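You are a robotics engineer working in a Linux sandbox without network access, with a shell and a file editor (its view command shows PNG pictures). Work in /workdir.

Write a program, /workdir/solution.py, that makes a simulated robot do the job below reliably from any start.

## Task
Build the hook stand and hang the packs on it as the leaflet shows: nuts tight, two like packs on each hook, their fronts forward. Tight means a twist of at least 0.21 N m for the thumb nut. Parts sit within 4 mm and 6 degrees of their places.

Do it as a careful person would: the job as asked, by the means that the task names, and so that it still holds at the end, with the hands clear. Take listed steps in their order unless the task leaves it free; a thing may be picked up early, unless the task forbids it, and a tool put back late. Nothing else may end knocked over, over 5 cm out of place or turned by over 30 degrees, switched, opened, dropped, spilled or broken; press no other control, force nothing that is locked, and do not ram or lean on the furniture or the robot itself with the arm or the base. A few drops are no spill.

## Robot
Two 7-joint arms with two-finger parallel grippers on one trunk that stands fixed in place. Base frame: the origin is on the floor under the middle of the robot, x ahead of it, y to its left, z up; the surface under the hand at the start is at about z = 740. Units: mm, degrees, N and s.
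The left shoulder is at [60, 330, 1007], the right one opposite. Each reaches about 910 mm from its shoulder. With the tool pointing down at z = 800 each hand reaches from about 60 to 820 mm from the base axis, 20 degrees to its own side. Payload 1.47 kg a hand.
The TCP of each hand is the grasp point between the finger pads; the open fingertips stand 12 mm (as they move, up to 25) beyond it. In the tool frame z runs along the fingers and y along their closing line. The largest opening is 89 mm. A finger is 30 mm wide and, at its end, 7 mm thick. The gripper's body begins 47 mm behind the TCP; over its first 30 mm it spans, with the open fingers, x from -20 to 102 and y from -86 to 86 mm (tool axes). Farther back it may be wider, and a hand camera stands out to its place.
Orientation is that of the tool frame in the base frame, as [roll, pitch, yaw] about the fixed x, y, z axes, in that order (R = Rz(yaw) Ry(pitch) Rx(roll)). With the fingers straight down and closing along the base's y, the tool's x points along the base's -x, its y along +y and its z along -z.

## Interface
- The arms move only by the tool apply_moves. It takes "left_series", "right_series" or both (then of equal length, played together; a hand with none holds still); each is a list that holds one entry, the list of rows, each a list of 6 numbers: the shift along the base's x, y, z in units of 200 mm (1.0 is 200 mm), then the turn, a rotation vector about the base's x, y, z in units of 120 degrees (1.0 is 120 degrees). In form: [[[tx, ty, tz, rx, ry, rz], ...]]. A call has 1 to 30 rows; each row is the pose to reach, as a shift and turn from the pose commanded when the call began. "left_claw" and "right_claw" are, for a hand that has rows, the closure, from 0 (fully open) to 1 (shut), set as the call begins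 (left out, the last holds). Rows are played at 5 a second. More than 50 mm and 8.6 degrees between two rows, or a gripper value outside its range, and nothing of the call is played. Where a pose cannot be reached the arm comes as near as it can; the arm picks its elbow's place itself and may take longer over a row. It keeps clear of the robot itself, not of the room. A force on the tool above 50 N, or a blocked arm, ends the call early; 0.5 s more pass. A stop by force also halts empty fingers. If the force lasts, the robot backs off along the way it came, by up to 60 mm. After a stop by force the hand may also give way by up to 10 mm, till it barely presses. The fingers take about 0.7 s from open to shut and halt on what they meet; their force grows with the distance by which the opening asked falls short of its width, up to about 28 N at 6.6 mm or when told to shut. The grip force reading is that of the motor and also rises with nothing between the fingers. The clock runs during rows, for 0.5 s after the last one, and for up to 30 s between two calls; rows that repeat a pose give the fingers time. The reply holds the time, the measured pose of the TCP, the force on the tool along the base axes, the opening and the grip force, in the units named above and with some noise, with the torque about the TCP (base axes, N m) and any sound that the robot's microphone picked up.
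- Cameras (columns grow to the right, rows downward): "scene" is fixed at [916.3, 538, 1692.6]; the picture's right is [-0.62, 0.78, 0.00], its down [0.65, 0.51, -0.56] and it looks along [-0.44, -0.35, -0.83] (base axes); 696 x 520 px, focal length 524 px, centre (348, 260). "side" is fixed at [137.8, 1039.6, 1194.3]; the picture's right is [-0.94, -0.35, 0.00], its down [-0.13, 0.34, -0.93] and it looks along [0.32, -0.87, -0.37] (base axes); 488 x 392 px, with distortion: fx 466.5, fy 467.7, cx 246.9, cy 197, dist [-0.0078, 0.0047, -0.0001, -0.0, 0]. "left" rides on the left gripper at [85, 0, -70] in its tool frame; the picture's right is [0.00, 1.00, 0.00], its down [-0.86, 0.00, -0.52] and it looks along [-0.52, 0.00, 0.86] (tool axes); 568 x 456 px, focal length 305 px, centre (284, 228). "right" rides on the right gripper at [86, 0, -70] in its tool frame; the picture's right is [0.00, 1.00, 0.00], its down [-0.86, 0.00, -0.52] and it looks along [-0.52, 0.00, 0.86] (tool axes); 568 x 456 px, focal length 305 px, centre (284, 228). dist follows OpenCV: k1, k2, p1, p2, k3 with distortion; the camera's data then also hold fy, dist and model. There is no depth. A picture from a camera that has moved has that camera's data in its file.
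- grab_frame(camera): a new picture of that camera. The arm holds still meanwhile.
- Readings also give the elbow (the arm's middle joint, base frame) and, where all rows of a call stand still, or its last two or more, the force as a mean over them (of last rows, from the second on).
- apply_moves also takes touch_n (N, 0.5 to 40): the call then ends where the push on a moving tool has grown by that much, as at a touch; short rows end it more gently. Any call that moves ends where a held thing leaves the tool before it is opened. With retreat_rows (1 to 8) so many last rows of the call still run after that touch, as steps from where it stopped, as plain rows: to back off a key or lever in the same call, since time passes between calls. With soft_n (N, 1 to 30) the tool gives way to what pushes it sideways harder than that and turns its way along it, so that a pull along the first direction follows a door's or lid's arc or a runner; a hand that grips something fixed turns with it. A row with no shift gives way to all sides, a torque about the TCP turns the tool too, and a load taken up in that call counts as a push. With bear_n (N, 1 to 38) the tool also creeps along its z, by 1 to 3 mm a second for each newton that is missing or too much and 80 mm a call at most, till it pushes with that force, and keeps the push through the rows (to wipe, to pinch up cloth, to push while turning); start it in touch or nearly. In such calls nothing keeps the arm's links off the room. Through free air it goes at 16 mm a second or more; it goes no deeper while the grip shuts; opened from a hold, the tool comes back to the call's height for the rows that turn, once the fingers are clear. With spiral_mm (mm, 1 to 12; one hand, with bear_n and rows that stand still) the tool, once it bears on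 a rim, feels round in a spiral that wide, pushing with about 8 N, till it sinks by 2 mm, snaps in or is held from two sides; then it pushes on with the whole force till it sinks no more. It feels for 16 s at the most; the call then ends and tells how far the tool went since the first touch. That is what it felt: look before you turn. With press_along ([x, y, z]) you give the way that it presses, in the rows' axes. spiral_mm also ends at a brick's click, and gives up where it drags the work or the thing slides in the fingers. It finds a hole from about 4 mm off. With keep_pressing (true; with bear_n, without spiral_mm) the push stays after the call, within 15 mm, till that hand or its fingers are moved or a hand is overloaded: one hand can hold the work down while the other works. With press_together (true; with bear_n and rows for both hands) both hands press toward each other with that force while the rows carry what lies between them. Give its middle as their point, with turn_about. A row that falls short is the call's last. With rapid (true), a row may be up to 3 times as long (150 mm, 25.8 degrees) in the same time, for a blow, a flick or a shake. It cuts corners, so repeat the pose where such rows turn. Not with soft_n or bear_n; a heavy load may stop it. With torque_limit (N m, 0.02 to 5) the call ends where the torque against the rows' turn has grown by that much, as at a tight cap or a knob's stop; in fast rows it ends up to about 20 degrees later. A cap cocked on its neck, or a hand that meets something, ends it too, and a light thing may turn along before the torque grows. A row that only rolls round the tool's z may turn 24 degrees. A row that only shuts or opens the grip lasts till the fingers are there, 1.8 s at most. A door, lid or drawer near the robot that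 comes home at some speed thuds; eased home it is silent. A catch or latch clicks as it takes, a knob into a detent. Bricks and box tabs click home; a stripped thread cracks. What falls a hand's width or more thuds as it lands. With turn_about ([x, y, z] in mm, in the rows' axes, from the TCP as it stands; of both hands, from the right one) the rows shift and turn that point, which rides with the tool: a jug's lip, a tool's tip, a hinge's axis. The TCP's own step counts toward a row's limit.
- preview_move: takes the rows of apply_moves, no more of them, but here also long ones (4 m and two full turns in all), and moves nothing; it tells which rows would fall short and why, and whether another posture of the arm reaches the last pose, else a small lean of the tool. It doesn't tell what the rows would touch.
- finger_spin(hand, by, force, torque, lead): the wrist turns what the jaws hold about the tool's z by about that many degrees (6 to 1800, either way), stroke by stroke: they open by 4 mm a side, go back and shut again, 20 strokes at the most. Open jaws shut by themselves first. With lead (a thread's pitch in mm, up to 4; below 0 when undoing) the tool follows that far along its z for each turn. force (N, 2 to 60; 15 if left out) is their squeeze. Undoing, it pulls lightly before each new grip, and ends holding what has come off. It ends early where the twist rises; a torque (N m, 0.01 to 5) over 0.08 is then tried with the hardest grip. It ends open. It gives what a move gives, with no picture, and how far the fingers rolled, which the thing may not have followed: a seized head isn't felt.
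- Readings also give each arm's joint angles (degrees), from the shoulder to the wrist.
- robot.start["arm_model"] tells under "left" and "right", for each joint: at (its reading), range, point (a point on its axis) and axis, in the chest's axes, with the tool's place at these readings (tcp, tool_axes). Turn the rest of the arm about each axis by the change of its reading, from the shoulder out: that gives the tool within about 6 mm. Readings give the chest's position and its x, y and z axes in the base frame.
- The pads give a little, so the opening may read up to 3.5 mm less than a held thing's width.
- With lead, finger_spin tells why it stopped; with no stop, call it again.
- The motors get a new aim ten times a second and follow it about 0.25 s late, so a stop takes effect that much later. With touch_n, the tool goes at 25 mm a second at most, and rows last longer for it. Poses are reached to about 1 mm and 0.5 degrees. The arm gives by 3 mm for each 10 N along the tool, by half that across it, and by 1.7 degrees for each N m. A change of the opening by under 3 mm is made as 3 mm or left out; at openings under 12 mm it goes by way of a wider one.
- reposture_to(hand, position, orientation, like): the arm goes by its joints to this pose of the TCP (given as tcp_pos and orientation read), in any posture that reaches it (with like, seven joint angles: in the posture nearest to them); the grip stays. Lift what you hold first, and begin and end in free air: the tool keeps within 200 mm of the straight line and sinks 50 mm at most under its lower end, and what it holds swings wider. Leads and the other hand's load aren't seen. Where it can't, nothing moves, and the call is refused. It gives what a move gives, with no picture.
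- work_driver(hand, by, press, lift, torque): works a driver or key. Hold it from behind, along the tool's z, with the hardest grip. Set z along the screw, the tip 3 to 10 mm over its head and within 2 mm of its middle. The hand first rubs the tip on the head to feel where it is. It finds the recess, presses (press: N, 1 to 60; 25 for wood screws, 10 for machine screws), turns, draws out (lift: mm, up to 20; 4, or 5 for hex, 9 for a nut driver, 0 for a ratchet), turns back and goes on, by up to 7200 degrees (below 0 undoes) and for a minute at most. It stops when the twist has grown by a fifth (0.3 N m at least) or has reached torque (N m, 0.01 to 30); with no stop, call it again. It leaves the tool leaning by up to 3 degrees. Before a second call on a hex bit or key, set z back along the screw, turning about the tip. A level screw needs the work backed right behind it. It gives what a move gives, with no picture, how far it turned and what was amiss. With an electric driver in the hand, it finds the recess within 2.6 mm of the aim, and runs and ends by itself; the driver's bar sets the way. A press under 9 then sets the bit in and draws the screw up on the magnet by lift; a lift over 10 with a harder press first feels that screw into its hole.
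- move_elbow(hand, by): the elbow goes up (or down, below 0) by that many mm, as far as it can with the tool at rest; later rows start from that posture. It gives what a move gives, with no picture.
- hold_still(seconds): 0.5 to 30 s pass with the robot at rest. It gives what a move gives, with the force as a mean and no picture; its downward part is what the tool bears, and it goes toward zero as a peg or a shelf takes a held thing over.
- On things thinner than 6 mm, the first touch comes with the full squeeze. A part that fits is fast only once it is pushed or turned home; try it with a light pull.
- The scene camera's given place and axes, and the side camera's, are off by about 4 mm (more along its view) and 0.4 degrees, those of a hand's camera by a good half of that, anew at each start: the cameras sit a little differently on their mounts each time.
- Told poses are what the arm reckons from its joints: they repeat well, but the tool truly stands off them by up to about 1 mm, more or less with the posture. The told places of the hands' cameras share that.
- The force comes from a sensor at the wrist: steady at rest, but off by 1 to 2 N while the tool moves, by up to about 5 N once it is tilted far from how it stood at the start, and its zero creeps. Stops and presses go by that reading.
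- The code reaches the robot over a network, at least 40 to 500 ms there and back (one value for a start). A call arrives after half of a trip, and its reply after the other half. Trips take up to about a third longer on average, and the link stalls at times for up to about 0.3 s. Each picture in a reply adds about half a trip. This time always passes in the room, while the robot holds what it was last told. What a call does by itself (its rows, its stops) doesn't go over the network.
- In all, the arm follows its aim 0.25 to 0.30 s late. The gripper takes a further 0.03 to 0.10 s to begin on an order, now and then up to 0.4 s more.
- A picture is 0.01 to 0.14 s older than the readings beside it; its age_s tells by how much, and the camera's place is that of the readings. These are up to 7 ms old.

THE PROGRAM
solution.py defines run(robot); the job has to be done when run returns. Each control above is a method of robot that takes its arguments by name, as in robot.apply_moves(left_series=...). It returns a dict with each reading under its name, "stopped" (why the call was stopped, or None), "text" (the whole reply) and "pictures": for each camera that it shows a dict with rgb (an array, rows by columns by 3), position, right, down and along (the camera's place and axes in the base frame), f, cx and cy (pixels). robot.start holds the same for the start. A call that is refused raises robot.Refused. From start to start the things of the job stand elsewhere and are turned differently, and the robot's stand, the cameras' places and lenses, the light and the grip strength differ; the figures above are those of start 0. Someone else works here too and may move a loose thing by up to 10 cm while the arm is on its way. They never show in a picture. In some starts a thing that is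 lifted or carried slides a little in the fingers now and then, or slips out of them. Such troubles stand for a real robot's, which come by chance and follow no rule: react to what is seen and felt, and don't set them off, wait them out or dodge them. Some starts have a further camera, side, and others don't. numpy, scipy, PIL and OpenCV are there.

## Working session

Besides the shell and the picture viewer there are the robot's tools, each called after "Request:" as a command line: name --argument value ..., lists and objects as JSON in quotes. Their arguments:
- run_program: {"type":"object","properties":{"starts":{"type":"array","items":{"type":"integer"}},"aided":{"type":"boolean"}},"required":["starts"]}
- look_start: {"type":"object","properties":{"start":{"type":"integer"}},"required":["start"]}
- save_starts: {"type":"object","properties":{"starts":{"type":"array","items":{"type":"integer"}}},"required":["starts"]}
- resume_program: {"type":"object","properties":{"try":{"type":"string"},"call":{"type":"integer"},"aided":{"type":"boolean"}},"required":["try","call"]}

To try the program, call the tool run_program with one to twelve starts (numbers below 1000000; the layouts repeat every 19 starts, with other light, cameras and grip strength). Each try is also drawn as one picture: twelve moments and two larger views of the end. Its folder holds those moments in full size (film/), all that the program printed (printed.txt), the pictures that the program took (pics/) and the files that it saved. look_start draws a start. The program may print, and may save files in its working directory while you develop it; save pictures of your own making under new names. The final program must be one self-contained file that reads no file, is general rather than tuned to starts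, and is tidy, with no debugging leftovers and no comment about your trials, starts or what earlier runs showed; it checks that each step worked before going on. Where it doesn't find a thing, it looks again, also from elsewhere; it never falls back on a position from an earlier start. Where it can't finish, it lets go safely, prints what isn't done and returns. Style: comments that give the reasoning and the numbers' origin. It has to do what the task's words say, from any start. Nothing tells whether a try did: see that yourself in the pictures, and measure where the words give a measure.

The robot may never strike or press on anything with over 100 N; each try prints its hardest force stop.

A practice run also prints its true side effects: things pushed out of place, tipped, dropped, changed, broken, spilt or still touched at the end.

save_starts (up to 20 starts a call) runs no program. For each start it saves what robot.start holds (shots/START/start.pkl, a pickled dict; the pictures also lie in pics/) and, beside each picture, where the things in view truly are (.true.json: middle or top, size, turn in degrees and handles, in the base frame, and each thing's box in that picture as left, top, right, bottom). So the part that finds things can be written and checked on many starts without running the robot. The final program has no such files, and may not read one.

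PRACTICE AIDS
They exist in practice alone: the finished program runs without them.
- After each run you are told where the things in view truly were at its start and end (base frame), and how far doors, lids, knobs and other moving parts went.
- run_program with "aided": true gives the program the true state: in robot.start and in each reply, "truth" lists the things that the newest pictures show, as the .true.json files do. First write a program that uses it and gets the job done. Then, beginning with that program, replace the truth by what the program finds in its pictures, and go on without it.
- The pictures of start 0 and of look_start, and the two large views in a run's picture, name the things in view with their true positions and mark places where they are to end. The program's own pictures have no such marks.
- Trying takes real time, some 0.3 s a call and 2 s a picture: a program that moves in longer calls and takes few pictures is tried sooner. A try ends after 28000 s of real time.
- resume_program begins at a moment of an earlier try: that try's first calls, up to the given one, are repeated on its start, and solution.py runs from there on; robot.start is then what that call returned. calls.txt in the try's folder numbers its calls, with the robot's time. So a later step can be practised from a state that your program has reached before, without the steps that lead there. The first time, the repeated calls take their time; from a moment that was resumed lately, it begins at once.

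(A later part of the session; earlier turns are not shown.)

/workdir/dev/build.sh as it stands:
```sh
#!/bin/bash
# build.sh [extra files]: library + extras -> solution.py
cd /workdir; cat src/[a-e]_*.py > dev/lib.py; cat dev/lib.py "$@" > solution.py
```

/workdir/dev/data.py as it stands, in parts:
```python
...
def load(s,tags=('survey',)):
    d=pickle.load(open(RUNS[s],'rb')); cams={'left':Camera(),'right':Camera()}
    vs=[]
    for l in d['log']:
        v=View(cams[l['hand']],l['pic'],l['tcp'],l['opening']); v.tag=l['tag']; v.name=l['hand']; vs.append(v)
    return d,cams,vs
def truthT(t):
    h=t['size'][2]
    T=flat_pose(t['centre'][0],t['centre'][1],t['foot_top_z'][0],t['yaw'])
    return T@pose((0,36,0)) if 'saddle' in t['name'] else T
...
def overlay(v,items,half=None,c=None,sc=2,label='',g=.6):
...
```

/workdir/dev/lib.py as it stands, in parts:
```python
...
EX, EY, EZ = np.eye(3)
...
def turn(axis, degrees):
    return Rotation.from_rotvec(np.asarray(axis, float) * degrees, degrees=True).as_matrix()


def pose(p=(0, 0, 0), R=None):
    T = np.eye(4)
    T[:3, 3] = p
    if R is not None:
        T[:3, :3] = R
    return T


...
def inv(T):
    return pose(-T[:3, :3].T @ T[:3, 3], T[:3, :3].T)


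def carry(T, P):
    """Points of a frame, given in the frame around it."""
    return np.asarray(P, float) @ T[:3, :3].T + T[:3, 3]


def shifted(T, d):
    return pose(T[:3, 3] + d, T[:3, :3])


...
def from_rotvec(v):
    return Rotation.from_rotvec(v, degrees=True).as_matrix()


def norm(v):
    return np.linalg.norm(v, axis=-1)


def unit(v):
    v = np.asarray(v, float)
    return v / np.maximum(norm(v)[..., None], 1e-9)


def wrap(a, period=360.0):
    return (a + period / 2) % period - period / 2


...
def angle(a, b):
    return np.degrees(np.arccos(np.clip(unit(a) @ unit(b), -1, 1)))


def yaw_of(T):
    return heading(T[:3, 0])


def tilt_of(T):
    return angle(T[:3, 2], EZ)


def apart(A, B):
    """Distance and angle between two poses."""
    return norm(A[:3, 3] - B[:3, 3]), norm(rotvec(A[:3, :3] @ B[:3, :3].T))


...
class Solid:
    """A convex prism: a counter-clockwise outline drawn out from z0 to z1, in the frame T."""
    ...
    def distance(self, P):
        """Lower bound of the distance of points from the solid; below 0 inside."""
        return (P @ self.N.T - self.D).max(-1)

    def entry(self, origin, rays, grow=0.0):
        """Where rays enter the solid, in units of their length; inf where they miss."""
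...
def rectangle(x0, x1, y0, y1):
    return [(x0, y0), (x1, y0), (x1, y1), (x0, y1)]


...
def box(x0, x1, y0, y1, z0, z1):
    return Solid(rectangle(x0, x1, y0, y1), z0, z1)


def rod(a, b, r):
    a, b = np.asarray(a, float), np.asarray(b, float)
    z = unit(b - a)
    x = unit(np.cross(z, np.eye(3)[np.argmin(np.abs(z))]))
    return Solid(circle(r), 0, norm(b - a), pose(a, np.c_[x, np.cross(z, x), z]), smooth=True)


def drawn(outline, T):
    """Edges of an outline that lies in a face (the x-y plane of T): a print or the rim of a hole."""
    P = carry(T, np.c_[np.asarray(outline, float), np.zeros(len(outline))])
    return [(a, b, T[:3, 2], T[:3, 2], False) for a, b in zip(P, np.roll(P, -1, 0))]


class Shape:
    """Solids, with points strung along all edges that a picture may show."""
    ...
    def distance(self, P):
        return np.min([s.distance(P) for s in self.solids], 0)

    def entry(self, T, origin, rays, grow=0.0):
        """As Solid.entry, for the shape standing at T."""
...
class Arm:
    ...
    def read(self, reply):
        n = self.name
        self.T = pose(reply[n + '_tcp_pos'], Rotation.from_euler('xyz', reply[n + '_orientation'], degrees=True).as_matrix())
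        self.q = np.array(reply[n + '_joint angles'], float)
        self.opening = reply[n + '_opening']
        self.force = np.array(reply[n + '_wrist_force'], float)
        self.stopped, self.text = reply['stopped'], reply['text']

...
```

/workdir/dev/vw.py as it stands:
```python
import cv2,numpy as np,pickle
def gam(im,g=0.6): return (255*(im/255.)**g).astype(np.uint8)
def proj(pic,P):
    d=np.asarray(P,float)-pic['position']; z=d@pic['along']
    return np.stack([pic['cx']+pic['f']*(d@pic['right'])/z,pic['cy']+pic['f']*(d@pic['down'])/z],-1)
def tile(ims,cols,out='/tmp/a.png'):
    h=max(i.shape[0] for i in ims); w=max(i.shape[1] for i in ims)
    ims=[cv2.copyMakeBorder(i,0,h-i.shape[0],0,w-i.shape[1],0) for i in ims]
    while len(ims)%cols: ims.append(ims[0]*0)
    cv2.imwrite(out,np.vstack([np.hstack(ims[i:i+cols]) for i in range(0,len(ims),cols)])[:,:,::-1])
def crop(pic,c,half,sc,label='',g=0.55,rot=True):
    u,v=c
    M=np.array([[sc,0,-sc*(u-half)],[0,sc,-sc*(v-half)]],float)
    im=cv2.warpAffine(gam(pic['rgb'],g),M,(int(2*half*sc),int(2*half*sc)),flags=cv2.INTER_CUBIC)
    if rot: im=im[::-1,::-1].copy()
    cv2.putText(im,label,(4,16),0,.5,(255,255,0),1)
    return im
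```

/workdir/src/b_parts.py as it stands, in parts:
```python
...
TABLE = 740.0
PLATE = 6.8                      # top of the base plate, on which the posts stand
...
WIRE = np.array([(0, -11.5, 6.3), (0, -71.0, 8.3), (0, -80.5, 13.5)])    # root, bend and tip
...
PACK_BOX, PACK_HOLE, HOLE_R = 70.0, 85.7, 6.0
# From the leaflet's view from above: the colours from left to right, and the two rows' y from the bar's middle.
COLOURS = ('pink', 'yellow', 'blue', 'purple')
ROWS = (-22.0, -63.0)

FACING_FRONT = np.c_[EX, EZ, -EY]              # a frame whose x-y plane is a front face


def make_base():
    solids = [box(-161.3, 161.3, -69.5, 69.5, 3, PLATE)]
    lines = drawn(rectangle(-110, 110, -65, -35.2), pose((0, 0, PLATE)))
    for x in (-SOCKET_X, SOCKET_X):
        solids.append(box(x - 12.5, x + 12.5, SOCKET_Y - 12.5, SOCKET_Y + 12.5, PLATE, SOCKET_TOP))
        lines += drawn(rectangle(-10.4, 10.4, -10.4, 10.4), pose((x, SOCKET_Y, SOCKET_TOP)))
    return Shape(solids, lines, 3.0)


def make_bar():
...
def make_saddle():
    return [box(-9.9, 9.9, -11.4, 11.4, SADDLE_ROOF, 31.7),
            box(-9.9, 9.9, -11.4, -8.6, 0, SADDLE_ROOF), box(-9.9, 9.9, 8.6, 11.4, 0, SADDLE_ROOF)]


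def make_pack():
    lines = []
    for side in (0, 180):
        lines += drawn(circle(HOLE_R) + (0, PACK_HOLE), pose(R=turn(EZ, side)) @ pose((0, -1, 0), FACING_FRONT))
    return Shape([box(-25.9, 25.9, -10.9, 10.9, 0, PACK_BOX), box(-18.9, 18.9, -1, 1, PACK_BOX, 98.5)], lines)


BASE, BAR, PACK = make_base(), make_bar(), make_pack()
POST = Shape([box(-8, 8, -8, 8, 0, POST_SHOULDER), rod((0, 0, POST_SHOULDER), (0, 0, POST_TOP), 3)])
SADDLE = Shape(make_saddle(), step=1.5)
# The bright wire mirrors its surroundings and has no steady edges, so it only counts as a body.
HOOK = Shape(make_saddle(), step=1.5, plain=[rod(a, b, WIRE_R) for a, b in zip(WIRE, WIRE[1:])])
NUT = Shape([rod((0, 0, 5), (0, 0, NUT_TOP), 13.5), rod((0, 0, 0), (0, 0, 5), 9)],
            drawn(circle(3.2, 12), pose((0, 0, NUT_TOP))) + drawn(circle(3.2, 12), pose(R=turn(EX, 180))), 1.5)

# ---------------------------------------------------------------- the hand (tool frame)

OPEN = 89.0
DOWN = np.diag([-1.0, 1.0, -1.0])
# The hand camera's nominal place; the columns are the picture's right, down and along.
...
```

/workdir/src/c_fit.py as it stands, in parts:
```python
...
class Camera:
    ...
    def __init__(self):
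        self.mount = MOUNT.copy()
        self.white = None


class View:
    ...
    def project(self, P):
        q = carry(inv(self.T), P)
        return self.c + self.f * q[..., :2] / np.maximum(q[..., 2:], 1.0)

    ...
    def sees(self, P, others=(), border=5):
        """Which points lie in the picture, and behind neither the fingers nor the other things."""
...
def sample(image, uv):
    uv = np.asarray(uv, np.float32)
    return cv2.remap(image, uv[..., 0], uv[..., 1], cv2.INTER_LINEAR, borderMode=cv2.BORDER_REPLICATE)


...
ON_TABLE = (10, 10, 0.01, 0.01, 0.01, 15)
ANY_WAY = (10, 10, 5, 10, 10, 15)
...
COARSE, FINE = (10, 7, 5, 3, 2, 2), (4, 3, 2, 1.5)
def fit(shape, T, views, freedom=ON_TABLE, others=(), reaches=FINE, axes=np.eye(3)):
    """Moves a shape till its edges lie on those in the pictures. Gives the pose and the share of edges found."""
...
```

```bash
cd /workdir && python3 - <<'E'
import re
s=open('src/b_parts.py').read()
s=s.replace('''# From the leaflet's view from above: the colours from left to right, and the two rows' y from the bar's middle.
COLOURS = ('pink', 'yellow', 'blue', 'purple')
ROWS = (-22.0, -63.0)
''','''COLOURS = ('pink', 'yellow', 'blue', 'purple')
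ROWS = (-23.0, -63.0)            # the two rows of packs, from the bar's middle, as the leaflet's view from above has them
BOARD_TOP, HOLDER_X, RAIL_Y, RAIL_TOP = 8.0, 35.0, -135.0, 36.0
''')
s=s.replace('''FACING_FRONT = np.c_[EX, EZ, -EY]              # a frame whose x-y plane is a front face
''','''FACING_FRONT = np.c_[EX, EZ, -EY]              # a frame whose x-y plane is a front face
LEAFLET = pose(R=turn(EX, 60))                 # the sheet's plane on its easel
LEAFLET_LABEL = rectangle(48, 155, 19, 34)     # the base's label in the view from above, which is drawn to half size
BASE_LABEL = rectangle(-110, 110, -65, -35.2)
''')
s=s.replace("drawn(rectangle(-110, 110, -65, -35.2), pose((0, 0, PLATE)))","drawn(BASE_LABEL, pose((0, 0, PLATE)))")
s=s.replace('''BASE, BAR, PACK = make_base(), make_bar(), make_pack()
''','''def make_board():
    """The fixed board on which the posts come, with their two holders, a rail and two pins."""
    solids = [box(-68, 148, -260, 30, 0, BOARD_TOP), box(-58, 138, RAIL_Y - 7.5, RAIL_Y + 7.5, BOARD_TOP, RAIL_TOP)]
    solids += [box(x - 15, x + 15, -15, 15, BOARD_TOP, RAIL_TOP) for x in (-HOLDER_X, HOLDER_X)]
    return Shape(solids, step=4.0, plain=[rod((108, y, BOARD_TOP), (108, y, 18), 2.5) for y in (0, -62)])


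def make_easel():
    body = Solid([(2, 0), (200, 0), (165, 277), (160, 277)], -210, 210, pose(R=np.c_[EY, EZ, EX]))
    lines = sum((drawn(r, LEAFLET) for r in (rectangle(-210, 210, 7, 320), rectangle(22, 181, 17, 85.5), LEAFLET_LABEL)), [])
    return Shape([], lines, 6.0, plain=[body])


BASE, BAR, PACK, BOARD, EASEL = make_base(), make_bar(), make_pack(), make_board(), make_easel()
''')
s=s.replace("SADDLE = Shape(make_saddle(), step=1.5)\n","")
s=s.replace('''

# ---------------------------------------------------------------- the hand (tool frame)
''','''

class Kind:
    """A sort of thing.

    marked: its solids that bear the colour it is sought by; ups: the axes that may point up when it lies at rest;
    folds: how often its outline repeats round z; alike: how often the part itself does.
    """

    def __init__(self, name, shape, marked, ups, folds=1, alike=1):
        self.name, self.shape, self.marked = name, shape, marked
        V = np.vstack([s.V for s in marked])
        self.middle = (V.min(0) + V.max(0)) / 2
        self.radius = norm(V - self.middle).max()
        self.rests = [from_rotvec(unit(np.cross(up, EZ) + 1e-6 * EX) * angle(up, EZ)) for up in ups]
        self.twins = [pose(R=turn(EZ, 360 * i / folds)) for i in range(folds)]
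        self.alike = [pose(R=turn(EZ, 360 * i / alike)) for i in range(alike)]

    def resting(self, R, xy, level):
        """The pose with these axes that lies on the level, its middle over xy."""
        return pose(np.r_[xy - (R @ self.middle)[:2], level - (self.shape.V @ R[2]).min()], R)

    def differ(self, A, B):
        """How far apart two poses look: mm at the middle, and degrees."""
        return norm(carry(A, self.middle) - carry(B, self.middle)), min(apart(A @ S, B)[1] for S in self.twins)


KINDS = {k.name: k for k in (
    Kind('base', BASE, [Solid(BASE_LABEL, PLATE - 0.5, PLATE)], [EZ]),
    Kind('board', BOARD, BOARD.solids[:4], [EZ]),
    Kind('easel', EASEL, [Solid(LEAFLET_LABEL, -0.5, 0, LEAFLET)], [EZ]),
    Kind('post', POST, POST.solids[:1], [EZ, EX], 4, 4),
    Kind('bar', BAR, BAR.solids[:1], [EZ, -EZ, EY], 2, 2),
    Kind('nut', NUT, NUT.solids, [EZ, -EZ, EX], 12, 12),
    Kind('hook', HOOK, HOOK.solids[:3], [EZ, -EZ, EX, -EY], 2),
    Kind('pack', PACK, PACK.solids, [EZ, EY, EX], 2))}


class Thing:
    def __init__(self, kind, colour, T):
        self.kind, self.shape, self.colour, self.T = kind, kind.shape, colour, T
        self.placed = False

    def __str__(self):
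        return f'{self.colour} pack' if self.shape is PACK else self.kind.name

    @property
    def middle(self):
        return carry(self.T, self.kind.middle)


# ---------------------------------------------------------------- the hand (tool frame)
''')
open('src/b_parts.py','w').write(s)
E
cat > src/d_find.py <<'E'


# ---------------------------------------------------------------- finding things by their colour and outline
# Colours are logarithms of red and blue over green, less those of the table, which takes out the light and the cast.

HUES = {'pink': (37, 17), 'purple': (71, 17), 'blue': (120, 25), 'yellow': (-81, 16), 'green': (-118, 21)}
GRID = 3.0
GRID_X, GRID_Y = np.arange(150, 1100, GRID), np.arange(-800, 800, GRID)


def ramp(x, low, high):
    return np.clip((x - low) / (high - low), 0, 1)


def log_colours(view):
    return np.log(cv2.GaussianBlur(view.rgb.astype(np.float32), (0, 0), 0.9) + 3)


def table_colour(views):
    """The table's is the commonest colour in the pictures."""
    c = np.vstack([log_colours(v)[::6, ::6][~covered(v)[::6, ::6]] for v in views])
    tint = c[:, ::2] - c[:, 1:2]
    counts, r, b = np.histogram2d(*tint.T, bins=80, range=((-0.4, 0.4), (-0.6, 0.2)))
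    i, j = np.unravel_index(ndimage.gaussian_filter(counts, 1.5).argmax(), counts.shape)
    return np.median(c[norm(tint - (r[i], b[j])) < 0.04], 0)


def covered(view, bodies=None):
    """The pixels that these bodies take up (by default the fingers)."""
    if bodies is None:
        if 'fingers' not in view.maps:
            view.maps['fingers'] = covered(view, [(view.hand, view.tool)])
        return view.maps['fingers']
    uv = np.stack(np.meshgrid(*[np.arange(1.5, n, 4) for n in view.size]), -1)
    rays, hit = view.rays(uv.reshape(-1, 2)), np.zeros(uv.shape[:2], np.uint8)
    for shape, T in bodies:
        hit |= np.isfinite(shape.entry(T, view.origin, rays, 3.0)).reshape(hit.shape)
    return cv2.resize(hit, tuple(view.size), interpolation=cv2.INTER_NEAREST) > 0


def colour_map(view, colour):
    """For each pixel, from 0 to 1, how well it has the colour."""
    if colour not in view.maps:
        c = log_colours(view) - view.camera.table
        red, blue, bright = c[..., 0] - c[..., 1], c[..., 2] - c[..., 1], c.mean(-1)
        depth, hue = np.hypot(red, blue), np.degrees(np.arctan2(blue, red))
        if colour in HUES:
            m = ramp(depth, 0.24, 0.4) * ramp(HUES[colour][1] - np.abs(hue - HUES[colour][0]), -2, 2)
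        elif colour == 'wood':
            m = ramp(red, 0.06, 0.11) * ramp(blue, 0.1, 0.04) * ramp(blue / np.maximum(red, 0.01), -3.2, -2.4)
        elif colour == 'table':
            m = ramp(depth, 0.1, 0.06) * ramp(bright, -0.9, -0.7)
        elif colour == 'grey':
            m = ramp(blue, 0.05, 0.11) * ramp(depth, 0.32, 0.26) * ramp(bright, -0.55, -0.35)
        else:
            # Dark parts are darker than their surroundings and, unlike shadows, bluer.
            around = cv2.resize(bright, None, fx=0.125, fy=0.125, interpolation=cv2.INTER_AREA)
            around = cv2.morphologyEx(np.clip(around, -0.6, 0.1), cv2.MORPH_CLOSE, np.ones((15, 15)))
            darkness = cv2.resize(around, tuple(view.size)) - bright + 1.5 * np.minimum(blue, 0.25)
            m = ramp(darkness, 0.6, 0.9) * ramp(depth, 0.5, 0.38)
        if colour not in ('table', 'dark'):
            # Labels and print are holes in the colour.
            m = np.maximum(m, ndimage.binary_fill_holes(m > 0.5) & (m <= 0.5))
        view.maps[colour] = m.astype(np.float16)
    return view.maps[colour].astype(np.float32)


def evidence(view, colour, known):
    """+1 where a pixel has the colour and -1 where not; 0 behind the fingers, or where a known thing explains it."""
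    e = 2 * colour_map(view, colour) - 1
    e[covered(view) | covered(view, [(t.shape, t.T) for t in known if t.shape is EASEL])] = 0
    for thing in known:
        for solid in thing.kind.marked if thing.colour == colour else ():
            V = carry(thing.T, solid.V + 2 * unit(solid.V - solid.V.mean(0)))
            if carry(inv(view.T), V)[:, 2].min() > 20:
                cv2.fillConvexPoly(e, cv2.convexHull(np.int32(view.project(V).round())), 0)
    return e


def votes(views, maps, z):
    """For a grid of points at one height: the mean evidence of the pictures that see them."""
    total, seen = np.zeros((2, len(GRID_X), len(GRID_Y)), np.float32)
    for view, e in zip(views, maps):
        K = np.array([[view.f, 0, view.c[0]], [0, view.f, view.c[1]], [0, 0, 1]])
        H = K @ inv(view.T)[:3] @ np.array([[0, GRID, GRID_X[0]], [GRID, 0, GRID_Y[0]], [0, 0, z], [0, 0, 1]])
        ahead = H[2, 0] * np.arange(len(GRID_Y)) + H[2, 1] * np.arange(len(GRID_X))[:, None] + H[2, 2] > 30
        e = cv2.warpPerspective(e, H, total.shape[::-1], flags=cv2.INTER_LINEAR | cv2.WARP_INVERSE_MAP) * ahead
        total, seen = total + e, seen + (e != 0)
    return np.where(seen >= min(2, len(views)), total / np.maximum(seen, 1), -1)


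def table_outline(views):
    """The table's top, as the smallest rectangle round the largest patch of its colour."""
    top = votes(views, [evidence(v, 'table', []) for v in views], TABLE) > 0
    labels, _ = ndimage.label(cv2.morphologyEx(np.uint8(top), cv2.MORPH_OPEN, np.ones((15, 15))))
    i, j = np.nonzero(labels == np.bincount(labels[labels > 0]).argmax())
    corners = cv2.boxPoints(cv2.minAreaRect(np.float32(np.c_[GRID_X[i], GRID_Y[j]])))
    return Solid(cv2.convexHull(corners)[:, 0], -1e4, 1e4)


def patches(views, maps, heights):
    """Middles of the places that have the colour from most sides, the largest first."""
    level = np.array([cv2.GaussianBlur(votes(views, maps, TABLE + z), (0, 0), 1.0) for z in heights])
    labels, n = ndimage.label(level.max(0) > 0.1)
    found = []
    for k, window in enumerate(ndimage.find_objects(labels), 1):
        weight = np.maximum(level[(slice(None),) + window], 0) ** 2 * (labels[window] == k)
        _, i, j = ndimage.center_of_mass(weight)
        found.append((weight.max(0).sum() * GRID ** 2, np.array([GRID_X[window[0].start], GRID_Y[window[1].start]]) + GRID * np.array([i, j])))
    return sorted(found, key=lambda f: -f[0])


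def best_views(views, point, radius, bodies, count):
    """Indices of a few pictures that show the place well and from different sides."""
    P = point + 0.6 * radius * np.array([(0, 0, 0), (1, 0, 0), (-1, 0, 0), (0, 1, 0), (0, -1, 0)]) + 5 * EZ
    worth = np.array([v.sees(P, bodies).mean() ** 2 / norm(v.origin - point) for v in views])
    ways, chosen = unit([v.origin - point for v in views]), []
    while len(chosen) < count and worth.max() > 1e-4:
        chosen.append(worth.argmax())
        worth = worth * (0.4 + 0.6 * ramp(norm(ways - ways[chosen[-1]]), 0, 0.7))
        worth[chosen] = 0
    return chosen


class Cutout:
    """The evidence round one point, at a size that suits a kind of thing."""

    def __init__(self, view, e, kind, point, reach):
        self.view, self.kind = view, kind
        self.mm = max(1.3, kind.radius / 45)
        self.zoom = norm(point - view.origin) / view.f / self.mm
        self.centre = view.project(point)
        self.half, self.room = int(1.4 * kind.radius / self.mm), int(1.8 * reach / self.mm)
        size = 2 * (self.half + self.room) + 1
        self.e = cv2.warpAffine(e, np.c_[self.zoom * np.eye(2), size // 2 - self.zoom * self.centre], (size, size))
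        self.rate = (view.project(point + np.eye(3)) - self.centre) * self.zoom

    def outline(self, T, half):
        image = np.zeros((2 * half + 1,) * 2, np.uint8)
        for solid in self.kind.marked:
            uv = (self.view.project(carry(T, solid.V)) - self.centre) * self.zoom + half
            cv2.fillConvexPoly(image, cv2.convexHull(np.int32(uv * 16)), 255, cv2.LINE_AA, 4)
        return image.astype(np.float32) / 255

    def gains(self, T, shifts):
        """The evidence (in square mm) inside the thing's outline, for each of these shifts from T."""
        sums = cv2.matchTemplate(self.e, self.outline(T, self.half), cv2.TM_CCORR)
        return sample(sums, (shifts @ self.rate + self.room)[None])[0] * self.mm ** 2

    def overlap(self, T):
        """What the thing's outline and the colour next to it have in common, and what they cover together."""
        inside = self.outline(T, self.half + self.room)
        near = cv2.dilate(inside, np.ones((9, 9)))
        has, told = np.maximum(self.e, 0), np.abs(self.e)
        return np.array([(inside * has).sum(), (inside * told + (near - inside) * has).sum()])


def wire_seen(T, views, others=()):
    """The share of a hook's wire that shows as a line in the pictures."""
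    P = carry(T, np.linspace(WIRE[0] + (0, -6, 0), WIRE[1], 20))
    seen = [0.0]
    for view in views:
        Q = P[view.sees(P, list(others) + [(SADDLE, T)])]
        if len(Q):
            across = unit(np.cross(Q - view.origin, T[:3, 1]))
            c = sample(view.image, view.project(Q[:, None] + np.linspace(-5.5, 5.5, 12)[:, None] * across[:, None]))
            # A line stands out from both its sides; the edge of another thing does from one only.
            seen += list(ramp(np.minimum(*[norm(c[:, 3:-3] - c[:, [k]]) for k in (0, -1)]).max(1), 8, 22))
    return np.mean(seen)


def front_seen(T, colour, views, others=()):
    """Above 0 if the pictures show a pack's front at -y. The back's label reaches into corners that the front's disc leaves."""
    total = 0.0
    for side, view in itertools.product((-1, 1), views):
        P = carry(T, [(x, side * 11, z) for x in (-17, -15, 15, 17) for z in LABEL_CORNERS])
        facing = unit(view.origin - P[0]) @ T[:3, 1] * side
        ok = view.sees(P, others)
        if facing > 0.2 and ok.any():
            c = sample(log_colours(view) - view.camera.table, view.project(P[ok])[None])[0]
            total += side * facing * (2 * ramp(norm(c[:, ::2] - c[:, 1:2]), 0.6, 0.3) - 1).sum() / len(P)
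    return total


def orientations(kind, anyhow):
    step = np.clip(700 / kind.radius, 4, 15)
    for R in kind.rests:
        span = 360 / len(kind.twins) if abs(R[2, 2]) > 0.9 else 360
        yield from (turn(EZ, a) @ R for a in np.arange(0, span, step))
    if anyhow:
        yield from Rotation.random(anyhow, random_state=1).as_matrix()


def level_under(point, known):
    """The height of the table, the board or the base plate at a place."""
    for thing in known:
        if thing.shape in (BOARD, BASE):
            plate = thing.shape.solids[0]
            if plate.distance(np.r_[carry(inv(thing.T), point)[:2], plate.V[:, 2].mean()]) < 0:
                return TABLE + plate.V[:, 2].max()
    return TABLE


def settle(kind, T, views, known, reaches=FINE):
    """Fits a loose thing. It is taken to lie flat on what is under it unless the pictures clearly say otherwise."""
    others = [(t.shape, t.T) for t in known]
    if len(kind.rests) == 1:
        return fit(kind.shape, T, views, ON_TABLE, others, reaches)
    T, share = fit(kind.shape, T, views, ANY_WAY, others, reaches)
    up = max((R @ S[:3, :3] for R in kind.rests for S in kind.twins), key=lambda R: R[2] @ T[2, :3])[2]
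    R = from_rotvec(unit(np.cross(T[:3, :3] @ up, EZ)) * angle(T[:3, :3] @ up, EZ)) @ T[:3, :3]
    middle = carry(T, kind.middle)
    flat = kind.resting(R, middle[:2], level_under(middle, known))
    if kind.differ(T, flat)[0] < 4 and kind.differ(T, flat)[1] < 8:
        flat, flat_share = fit(kind.shape, flat, views, ON_TABLE, others, FINE[1:])
        if flat_share > share - 0.05:
            return flat, flat_share
    return T, share


def match(kind, colour, xy, views, maps, known, anyhow=0):
    """The pose near xy that best explains the pictures, and how well it does (0 to 1)."""
    others = [(t.shape, t.T) for t in known]
    level = level_under(np.r_[xy, 0], known)
    point = np.r_[xy, level + min(kind.middle[2], 30)]
    chosen = best_views(views, point, kind.radius, others, 5)
    if not chosen:
        return None, 0.0
    reach = max(21.0, kind.radius / 2)
    views, cutouts = [views[i] for i in chosen], [Cutout(views[i], maps[i], kind, point, reach + 15) for i in chosen]
    across = np.linspace(-reach, reach, 21)
    lifts = np.arange(TABLE - level, 29, 4.0) if len(kind.rests) > 1 else [0.0]
    shifts = np.array(list(itertools.product(across, across, lifts)))
    ranked = []
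    for R in orientations(kind, anyhow):
        T = kind.resting(R, xy, level)
        centred = point - carry(T, kind.middle)
        gains = sum(c.gains(shifted(T, centred), shifts - centred) for c in cutouts)
        ranked.append((gains.max(), shifted(T, shifts[gains.argmax()])))
    ranked.sort(key=lambda r: -r[0])
    tried, best = [], (None, 0.0)
    for gain, T in ranked:
        if len(tried) >= 8 + anyhow // 40 or gain < max(0.75 * ranked[0][0], 1.0):
            break
        if any(kind.differ(T, S)[1] < 25 for S in tried):
            continue
        tried.append(T)
        T, share = settle(kind, T, views, known, COARSE[1:])
        common, both = sum(c.overlap(T) for c in cutouts)
        quality = share * common / max(both, 1)
        if kind.shape is HOOK:
            wire, T = max(((wire_seen(T @ S, views, others), T @ S) for S in kind.twins), key=lambda w: w[0])
            quality *= 0.6 + 0.4 * wire
        if quality > best[1]:
            best = T, quality
    T, quality = best
    if kind.shape is PACK and T is not None and front_seen(T, colour, views, others) < 0:
        T = T @ kind.twins[1]
    return T, quality
E
python3 - <<'E'
s=open('/workdir/src/b_parts.py').read()
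s=s.replace("# The bright wire","SADDLE = Shape(make_saddle(), step=1.5)\n# The bright wire")
s=s.replace("BASE_LABEL = rectangle(-110, 110, -65, -35.2)\n","BASE_LABEL = rectangle(-110, 110, -65, -35.2)\nLABEL_CORNERS = (52, 56)\n")
open('/workdir/src/b_parts.py','w').write(s)
s=open('/workdir/src/c_fit.py').read()
s=s.replace("self.white = None","self.table = None")
open('/workdir/src/c_fit.py','w').write(s)
s=open('/workdir/dev/data.py').read()
s+='''
COL={'hair tie':'pink','hair clip':'yellow','shower':'blue','hair net':'purple'}
def ready(s,mounts=True):
    d,c,vs=load(s)
    if mounts:
        for n,m in pickle.load(open(f'/workdir/dev/mount{s}.pkl','rb')).items(): c[n].mount=m
    for n in c: c[n].table=table_colour([v for v in vs if v.name==n and v.tag=='survey'])
    return d,c,vs
'''
open('/workdir/dev/data.py','w').write(s)
E
dev/build.sh; cat > /tmp/t.py <<'E'
import sys; sys.path.insert(0,'/workdir/dev')
from data import *
d,c,vs=ready(0); print([np.exp(k.table).round() for k in c.values()])
ims=[]
# rectified faces of packs
for t in d['truth']:
    if 'pack' not in t['name']: continue
    T=truthT(t)
    for side in (-1,1):
        X,Z=np.meshgrid(np.arange(-30,30,.4),np.arange(100,-4,-.4)); P=carry(T,np.stack([X,0*X+side*11,Z],-1)); m=carry(T,(0,side*11,35))
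        v=max(vs,key=lambda v:v.sees(m[None])[0]*(unit(v.origin-m)@T[:3,1]*side)/norm(v.origin-m)**2)
        ims.append(gam(sample(v.rgb,v.project(P))))
tile(ims,8)
E
python3 /tmp/t.py
```

```text
[array([86., 82., 66.], dtype=float32), array([91., 86., 68.], dtype=float32)]
```

View /tmp/a.png

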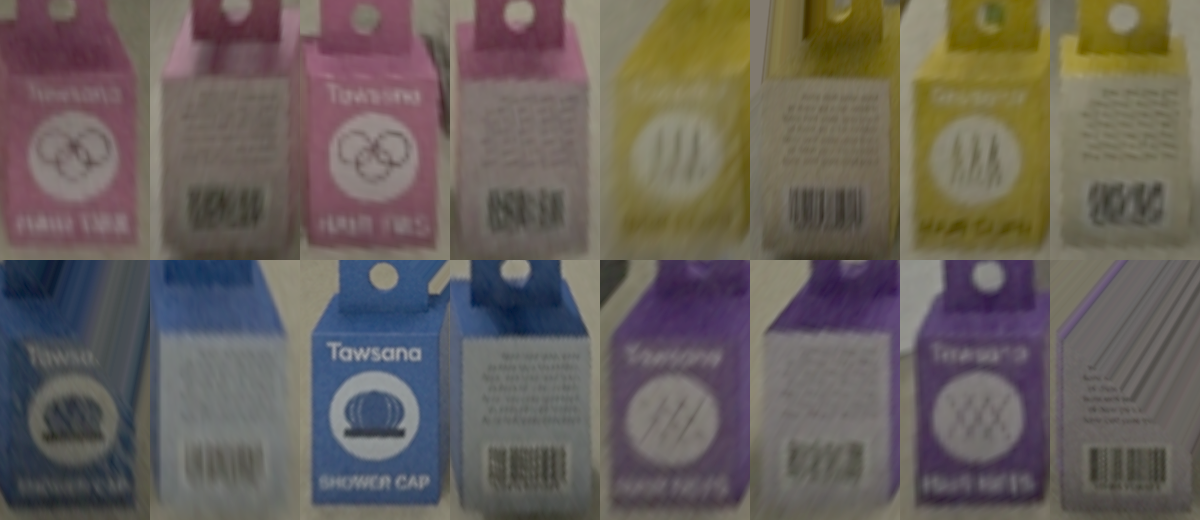

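```bash
cd /workdir && python3 - <<'E'
s=open('src/b_parts.py').read()
s=s.replace("LABEL_CORNERS = (52, 56)\n","PACK_BACK = np.array([(-25.9, 10.9, 0), (25.9, 10.9, 0), (25.9, 10.9, PACK_BOX), (-25.9, 10.9, PACK_BOX)])\n")
s=s.replace("Kind('pack', PACK, PACK.solids, [EZ, EY, EX], 2)","Kind('pack', PACK, PACK.solids, [EZ, EY, -EY, EX, -EX], 2)")
open('src/b_parts.py','w').write(s)
s=open('src/d_find.py').read()
a=s.index("def front_seen"); b=s.index("def orientations")
s=s[:a]+'''def front_seen(T, colour, views, others=()):
    """Above 0 if the pictures show a pack's front at -y: the front has the full colour, the back is pale."""
    total = 0.0
    for side, view in itertools.product((-1, 1), views):
        P = carry(T, list(itertools.product((-21, -18, 18, 21), [side * 11], (18, 48, 52, 55))))
        facing = unit(view.origin - P.mean(0)) @ T[:3, 1] * side
        P = P[view.sees(P, others)]
        if facing > 0.15 and len(P):
            total += side * facing * (1 - 2 * sample(colour_map(view, colour), view.project(P)[None])).sum() / 16
    return total


'''+s[b:]
s=s.replace("span = 360 / len(kind.twins) if","span = 360 / len(kind.alike) if")
s=s.replace('''        for solid in self.kind.marked:
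            uv = (self.view.project(carry(T, solid.V)) - self.centre) * self.zoom + half
            cv2.fillConvexPoly(image, cv2.convexHull(np.int32(uv * 16)), 255, cv2.LINE_AA, 4)
''','''        layers = [(solid.V, 255) for solid in self.kind.marked]
        if self.kind.shape is PACK and carry(inv(T), self.view.origin)[1] > 11:
            layers.append((PACK_BACK, 0))
        for V, shade in layers:
            uv = (self.view.project(carry(T, V)) - self.centre) * self.zoom + half
            cv2.fillConvexPoly(image, cv2.convexHull(np.int32(uv * 16)), shade, cv2.LINE_AA, 4)
''')
s=s.replace("reach = max(21.0, kind.radius / 2)","reach = np.clip(0.7 * kind.radius, 20, 60)")
s+='''

# What bears each colour, the heights over the table at which to sift for it, and the least area (square mm) of a find.
SOUGHT = {'wood': (['board'], [8], 10000), 'green': (['base', 'bar'], [7, 16], 500), 'grey': (['post'], [12, 22], 300),
          'dark': (['hook', 'nut'], [12, 22, 42], 60), **{colour: (['pack'], [12, 24, 45, 66], 100) for colour in COLOURS}}


def find(names, colour, views, known, where, anyhow=0, limit=10):
    """Things of these kinds and this colour that are not yet known, as (quality, thing), at places that pass where()."""
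    _, heights, least = SOUGHT[colour]
    if names == ['easel']:
        heights = [KINDS['easel'].middle[2]]
    maps = [evidence(v, colour, known) for v in views]
    places = [xy for area, xy in patches(views, maps, heights) if area > least and where(xy)]
    found = []
    for xy in places[:limit]:
        tries = [(KINDS[name], *match(KINDS[name], colour, xy, views, maps, known, anyhow)) for name in names]
        kind, T, quality = max(tries, key=lambda t: t[2])
        if T is not None:
            found.append((quality, Thing(kind, colour, T)))
    return sorted(found, key=lambda f: -f[0])
'''
open('src/d_find.py','w').write(s)
E
dev/build.sh; cat > dev/t_find.py <<'E'
import sys,time; sys.path.insert(0,'/workdir/dev')
from data import *
NAME={'base':'hook stand base','bar':'crossbar','hook':'saddle','pack':'pack','post':'post'}
def err(th,d):
    ts=[t for t in d['truth'] if NAME.get(th.kind.name,'zz') in t['name']]
    if not ts: return ''
    c=carry(th.T,th.shape.middle); t=min(ts,key=lambda t:norm(c-t['centre']))
    return f"e{norm(c-t['centre']):.0f}/{wrap(yaw_of(th.T)-t['yaw'],180 if th.shape is BAR else 360):.0f}"
for s in map(int,sys.argv[1:]):
    d,c,vs=ready(s,False); vs=[v for v in vs if v.tag=='survey']; t0=time.time()
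    tab=table_outline(vs); print(s,'table',tab.V[:4,:2].round().tolist())
    where=lambda xy: tab.distance(np.r_[xy,0])<10
    known=[]
    for names,col,n in [(['board'],'wood',1),(['base'],'green',1),(['bar'],'green',1),(['easel'],'green',1)]+[(['pack'],k,2) for k in COLOURS]+[(['hook','nut'],'dark',6)]:
        t1=time.time(); f=find(names,col,vs,known,where)
        print('  ',col,f'{time.time()-t1:.0f}s',' '.join(f"[{q:.2f} {th.kind.name} {err(th,d) or th.middle.round().astype(int)} t{tilt_of(th.T):.0f}]" for q,th in f[:n+1]))
        known+=[th for q,th in f[:n]]
    print('  time',round(time.time()-t0))
E
python3 dev/t_find.py 0 9
```

```text
0 table [[237.0, -536.0], [927.0, -536.0], [927.0, 652.0], [237.0, 652.0]]
   wood 1s [0.27 board [443 376 758] t0]
   green 2s [0.36 base e3/-1 t0] [0.11 base e186/177 t0]
   green 1s [0.26 bar e6/-1 t14]
   green 0s 
   pink 3s [0.50 pack e4/-0 t1] [0.34 pack e3/-0 t0]
   yellow 3s [0.44 pack e6/0 t0] [0.44 pack e7/1 t1] [0.06 pack e583/-54 t90]
   blue 3s [0.43 pack e6/1 t1] [0.31 pack e1/2 t0]
   purple 3s [0.47 pack e6/-0 t1] [0.36 pack e1/2 t0]
   dark 8s [0.46 nut [470 523 743] t2] [0.41 hook e7/-2 t1] [0.40 hook e7/0 t90] [0.36 hook e9/6 t2] [0.36 hook e5/-3 t3] [0.32 nut [634 329 744] t3]
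  time 24
9 table [[333.0, 508.0], [333.0, -689.0], [1029.0, -689.0], [1029.0, 508.0]]
   wood 1s [0.47 board [539 225 758] t0]
   green 2s [0.54 base e2/0 t0] [0.07 base e138/-153 t0]
   green 3s [0.41 bar e3/-0 t1]
   green 0s [0.50 easel [ 823 -155  763] t0]
   pink 3s [0.50 pack e2/-0 t0] [0.48 pack e2/2 t2]
   yellow 3s [0.57 pack e3/0 t0] [0.52 pack e3/1 t1]
   blue 3s [0.64 pack e3/-0 t0] [0.47 pack e0/0 t0]
   purple 3s [0.56 pack e4/-1 t1] [0.55 pack e3/-0 t1]
   dark 9s [0.54 nut [494 207 754] t3] [0.49 hook e2/1 t1] [0.49 hook e4/-2 t1] [0.47 nut [623 350 750] t89] [0.44 hook e5/0 t1] [0.36 hook e4/5 t0] [0.11 nut [1028 -289  754] t90]
  time 27
```

```bash
cd /workdir && python3 - <<'E'
s=open('src/d_find.py').read()
a=s.index("# What bears each colour")
s=s[:a]+'''# The heights over the table at which to sift for each kind, and the least area (square mm) that counts.
SIFT = {'board': ([8], 10000), 'base': ([7], 1000), 'easel': ([20, 26], 100), 'bar': ([8, 16, 24], 500),
        'post': ([12, 22], 300), 'hook': ([12, 22, 42], 60), 'nut': ([12, 22, 42], 60), 'pack': ([12, 24, 45, 66], 100)}


def find(names, colour, views, known, where, anyhow=0):
    """Things of these kinds and this colour that are not yet known, as (quality, thing), at places that pass where()."""
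    heights, least = SIFT[names[0]]
    maps = [evidence(v, colour, known) for v in views]
    places = [xy for area, xy in patches(views, maps, heights) if area > least and where(xy)]
    found = []
    for xy in places[:10]:
        tries = [(KINDS[name], *match(KINDS[name], colour, xy, views, maps, known, anyhow)) for name in names]
        kind, T, quality = max(tries, key=lambda t: t[2])
        if T is not None:
            found.append((quality, Thing(kind, colour, T)))
    return sorted(found, key=lambda f: -f[0])
'''
open('src/d_find.py','w').write(s)
E
dev/build.sh; sed -i 's/ready(s,False)/ready(s)/' dev/t_find.py; export OMP_NUM_THREADS=1; (python3 dev/t_find.py 0 1 2 3 4 6 8 > /tmp/o1 &  python3 dev/t_find.py 9 12 13 14 16 17 18 > /tmp/o2; wait); cat /tmp/o1 /tmp/o2 | grep -v -E "time|table" | sed -E 's/ pack//g; s/ t0\]/]/g; s/^ +//; s/ [0-9]+s / /' | awk '{printf "%s ", $0} /^dark/{print ""}'; grep -h table /tmp/o1 /tmp/o2
```

```text
wood [0.71 board [440 375 758]] green [0.42 base e2/-0] [0.11 base e189/177] green [0.53 bar e1/-0] green [0.54 easel [716  24 763]] pink [0.73 e1/-0] [0.60 e1/-1] yellow [0.67 e0/-0] [0.63 e1/0] [0.11 e552/133 t92] blue [0.72 e1/-0] [0.60 e1/0] purple [0.68 e1/0] [0.62 e1/-0] dark [0.78 nut [470 525 749]] [0.69 nut [635 328 749]] [0.64 hook e1/0] [0.64 hook e1/-1 t90] [0.58 hook e1/1] [0.49 hook e0/0] [0.15 nut [937 -97 753] t90] 
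wood [0.65 board [489 276 758]] green [0.38 base e1/0] [0.11 base e313/178] green [0.46 bar e3/0 t178] green  pink [0.69 e1/1] [0.64 e1/0] yellow [0.66 e1/-0] [0.60 e2/-0] blue [0.68 e2/0] [0.66 e1/1] purple [0.63 e2/-0] [0.61 e1/1] dark [0.66 nut [517 279 757]] [0.65 nut [554 175 757]] [0.57 hook e0/0] [0.51 hook e1/-1] [0.46 hook e1/0] [0.43 hook e2/1] [0.09 nut [ 975 -356  758] t118] 
wood [0.71 board [490 225 758]] green [0.33 base e1/0] green [0.51 bar e1/-0 t180] green  pink [0.70 e3/-0] [0.70 e3/-1] yellow [0.76 e4/0] [0.69 e4/0] [0.12 e866/168 t97] blue [0.79 e4/0] [0.73 e4/-0] purple [0.75 e3/1] [0.70 e3/-1] dark [0.65 nut [385  69 749]] [0.60 nut [767 271 749]] [0.54 hook e1/0] [0.48 hook e1/0] [0.44 hook e1/-2] [0.39 hook e1/0] 
wood [0.68 board [439 275 758]] green [0.31 base e1/-0] [0.28 base e1/-0] green [0.54 bar e1/-0] green [0.55 easel [ 698 -134  763]] pink [0.75 e0/0] [0.74 e1/0] yellow [0.74 e0/-0] [0.63 e0/1] [0.17 e176/-99 t90] blue [0.74 e1/0] [0.69 e1/0] purple [0.81 e1/0] [0.73 e1/0] dark [0.74 nut [375 305 757]] [0.68 nut [539 232 757]] [0.62 hook e1/0] [0.59 hook e1/0] [0.56 hook e1/0] [0.45 hook e1/0] 
wood [0.74 board [590 276 758]] green [0.58 base e1/0] [0.43 base e1/0] green [0.53 bar e0/0] green [0.62 easel [ 848 -214  763]] pink [0.63 e1/-0] [0.57 e0/-0] yellow [0.72 e0/1] [0.69 e1/1] blue [0.71 e0/1] [0.63 e1/-1] purple [0.73 e1/1] [0.73 e1/-0] dark [0.71 hook e1/-0] [0.66 nut [802 294 749]] [0.64 nut [435 104 749]] [0.64 hook e71/-180] [0.57 hook e1/-0] [0.54 hook e1/0] 
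wood [0.65 board [440 225 758]] green [0.36 base e1/0] [0.35 base e1/0] green [0.50 bar e0/0] green [0.52 easel [ 703 -160  763]] pink [0.71 e0/-0] [0.63 e1/0] yellow [0.73 e1/-1] [0.64 e1/-1] [0.12 e287/161 t96] blue [0.74 e0/1] [0.60 e0/0] purple [0.73 e0/0] [0.68 e0/0] dark [0.72 nut [277 -55 749]] [0.67 nut [468 129 757]] [0.62 hook e2/0 t2] [0.54 hook e1/0] [0.52 hook e3/-3] [0.51 hook e1/-1] [0.12 nut [916 156 783] t88] 
wood [0.72 board [390 275 758]] green [0.32 base e1/0] green [0.40 bar e5/0 t177] green  pink [0.83 e1/-0] [0.75 e1/-0] yellow [0.74 e0/0] [0.71 e0/0] [0.17 e132/-142 t92] blue [0.74 e1/1] [0.68 e1/1] purple [0.77 e0/-0] [0.70 e0/-0] dark [0.76 nut [620 347 749]] [0.65 hook e0/0] [0.64 hook e1/1] [0.62 hook e2/-1 t9] [0.57 nut [562 391 749]] [0.40 hook e2/0] [0.23 nut [183 -32 762] t115] 
wood [0.66 board [540 224 758]] green [0.45 base e1/0] green [0.52 bar e0/-0] green [0.59 easel [ 824 -154  763]] pink [0.65 e1/0] [0.64 e1/-0] yellow [0.63 e1/0] [0.58 e2/-0] blue [0.69 e0/-0] [0.67 e1/-0] purple [0.66 e1/0] [0.65 e2/-1] dark [0.66 hook e2/1] [0.66 hook e1/1] [0.63 nut [493 208 757]] [0.61 nut [621 350 753] t90] [0.58 hook e3/-0] [0.46 hook e1/-1] [0.17 nut [1014 -276  774] t88] 
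wood  green [0.47 base e2/-0] [0.05 base e229/153] green [0.49 bar e4/0 t179] green [0.65 easel [ 871 -244  763]] pink [0.69 e1/0] [0.49 e1/-1] yellow [0.71 e1/0] [0.62 e1/-1] blue [0.67 e1/-1] [0.64 e1/-0] purple [0.67 e0/-0] [0.54 e1/1] dark [0.56 hook e2/-0] 
wood [0.75 board [540 325 758]] green [0.49 base e1/0] green [0.49 bar e1/0] green [0.58 easel [790 -11 763]] pink [0.69 e1/-1] [0.69 e0/-0] yellow [0.71 e1/-0] [0.69 e1/0] [0.17 e601/174 t91] blue [0.69 e1/1] [0.68 e0/-0] purple [0.77 e1/-0] [0.71 e0/0] dark [0.68 nut [529 196 754] t90] [0.66 hook e0/1] [0.65 nut [381 146 750] t3] [0.60 hook e1/1] [0.48 hook e1/0] [0.46 hook e1/26 t90] [0.11 nut [1009 -148  769] t89] 
wood  green [0.43 base e1/-0] green [0.47 bar e0/0] green  pink [0.64 e0/1] [0.61 e1/0] yellow [0.70 e1/-0] [0.67 e0/-1] [0.13 e352/95 t96] blue [0.70 e0/0] [0.70 e1/0] purple [0.73 e0/-0] [0.65 e1/0] dark [0.05 nut [ 933 -512  754] t90] 
wood [0.65 board [490 325 758]] green [0.38 base e2/0] [0.06 base e228/163] green [0.37 bar e1/-0] green [0.47 easel [707 -50 763]] pink [0.68 e1/1] [0.64 e1/0] yellow [0.58 e1/-0] [0.57 e1/-0] [0.19 e874/-94 t90] blue [0.73 e1/-0] [0.63 e2/1] purple [0.74 e1/0] [0.64 e2/-0] dark [0.77 nut [456 487 749]] [0.62 hook e1/0] [0.58 nut [423 161 749]] [0.58 hook e2/0] [0.53 hook e0/-0] [0.39 hook e0/-0] [0.10 nut [ 978 -209  749]] 
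wood  green [0.35 base e1/0] [0.11 base e303/101] green [0.38 bar e0/-0] green [0.44 easel [699 -84 763]] pink [0.57 e2/-0] [0.52 e1/-1] yellow [0.57 e1/-0] [0.54 e2/0] blue [0.63 e2/-0] [0.55 e2/1] purple [0.54 e1/0] [0.50 e1/1] dark [0.12 nut [ 929 -216  753] t85] [0.05 nut [ 928 -518  759] t90] 
wood  green  green [0.43 bar e0/0 t2] green [0.38 easel [ 751 -187  763]] pink [0.58 e1/-1] [0.45 e0/0] yellow [0.59 e0/-2] [0.52 e1/-1] [0.03 e160/125 t90] blue [0.55 e1/0] [0.54 e0/-1] purple [0.62 e0/-0] [0.54 e0/1] dark  
0 table [[228.0, 659.0], [234.0, -541.0], [935.0, -537.0], [928.0, 662.0]]
1 table [[279.0, -638.0], [981.0, -638.0], [981.0, 568.0], [279.0, 568.0]]
2 table [[282.0, -692.0], [978.0, -692.0], [978.0, 526.0], [282.0, 526.0]]
3 table [[229.0, 560.0], [234.0, -641.0], [931.0, -638.0], [927.0, 563.0]]
4 table [[381.0, -638.0], [1080.0, -638.0], [1080.0, 565.0], [381.0, 565.0]]
6 table [[231.0, -686.0], [930.0, -686.0], [930.0, 511.0], [231.0, 511.0]]
8 table [[183.0, -638.0], [879.0, -638.0], [879.0, 562.0], [183.0, 562.0]]
9 table [[333.0, -689.0], [1032.0, -689.0], [1032.0, 514.0], [333.0, 514.0]]
12 table [[384.0, 115.0], [384.0, -689.0], [1083.0, -689.0], [1083.0, 115.0]]
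13 table [[328.0, 611.0], [333.0, -591.0], [1033.0, -588.0], [1028.0, 614.0]]
14 table [[231.0, -635.0], [930.0, -635.0], [930.0, 166.0], [231.0, 166.0]]
16 table [[282.0, -587.0], [981.0, -587.0], [981.0, 613.0], [282.0, 613.0]]
17 table [[231.0, -590.0], [930.0, -590.0], [930.0, 70.0], [231.0, 70.0]]
18 table [[148.0, -558.0], [822.0, -850.0], [1058.0, -306.0], [385.0, -14.0]]
```

```bash
cd /workdir && cat > /tmp/t.py <<'E'
import sys; sys.path.insert(0,'/workdir/dev')
from data import *
ims=[]
def best(vs,p,k=2): return [vs[i] for i in best_views(vs,np.array(p,float),15,[],k)]
for s,p,half in ((9,(621,350,753),28),(13,(529,196,754),28),(4,(409,289,750),75),(1,(330,-60,755),45),(8,(256,78,755),45),(0,(303,8,755),45)):
    d,c,vs=ready(s); print(s,[t['tilt'] for t in d['truth'] if 'cross' in t['name']])
    for v in best(vs,p): ims.append(overlay(v,[],half,p,130/half,str(s)))
for s in (12,14,17,18):
    d,c,vs=ready(s); print(s,[(np.exp(k.table)).round() for k in c.values()]); vs=[v for v in vs if v.tag=='survey']
    m=votes(vs,[evidence(v,'table',[]) for v in vs],TABLE)[::-1,::-1]; ims.append(cv2.resize(np.uint8((m+1)*127)[...,None].repeat(3,2),(260,260)))
d,c,vs=ready(1)
for i in (11,18): ims.append(cv2.resize(np.uint8((evidence([v for v in vs if v.tag=='survey'][i],'green',[])+1)*127)[...,None].repeat(3,2),(260,260)))
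tile(ims,6)
E
python3 /tmp/t.py
```

```text
9 [0]
13 [0]
4 [0]
1 [0]
8 [0]
0 [0]
12 [array([95., 95., 79.], dtype=float32), array([90., 86., 68.], dtype=float32)]
14 [array([83., 81., 66.], dtype=float32), array([89., 87., 70.], dtype=float32)]
17 [array([83., 78., 62.], dtype=float32), array([83., 79., 62.], dtype=float32)]
18 [array([102.,  93.,  73.], dtype=float32), array([98., 96., 78.], dtype=float32)]
```

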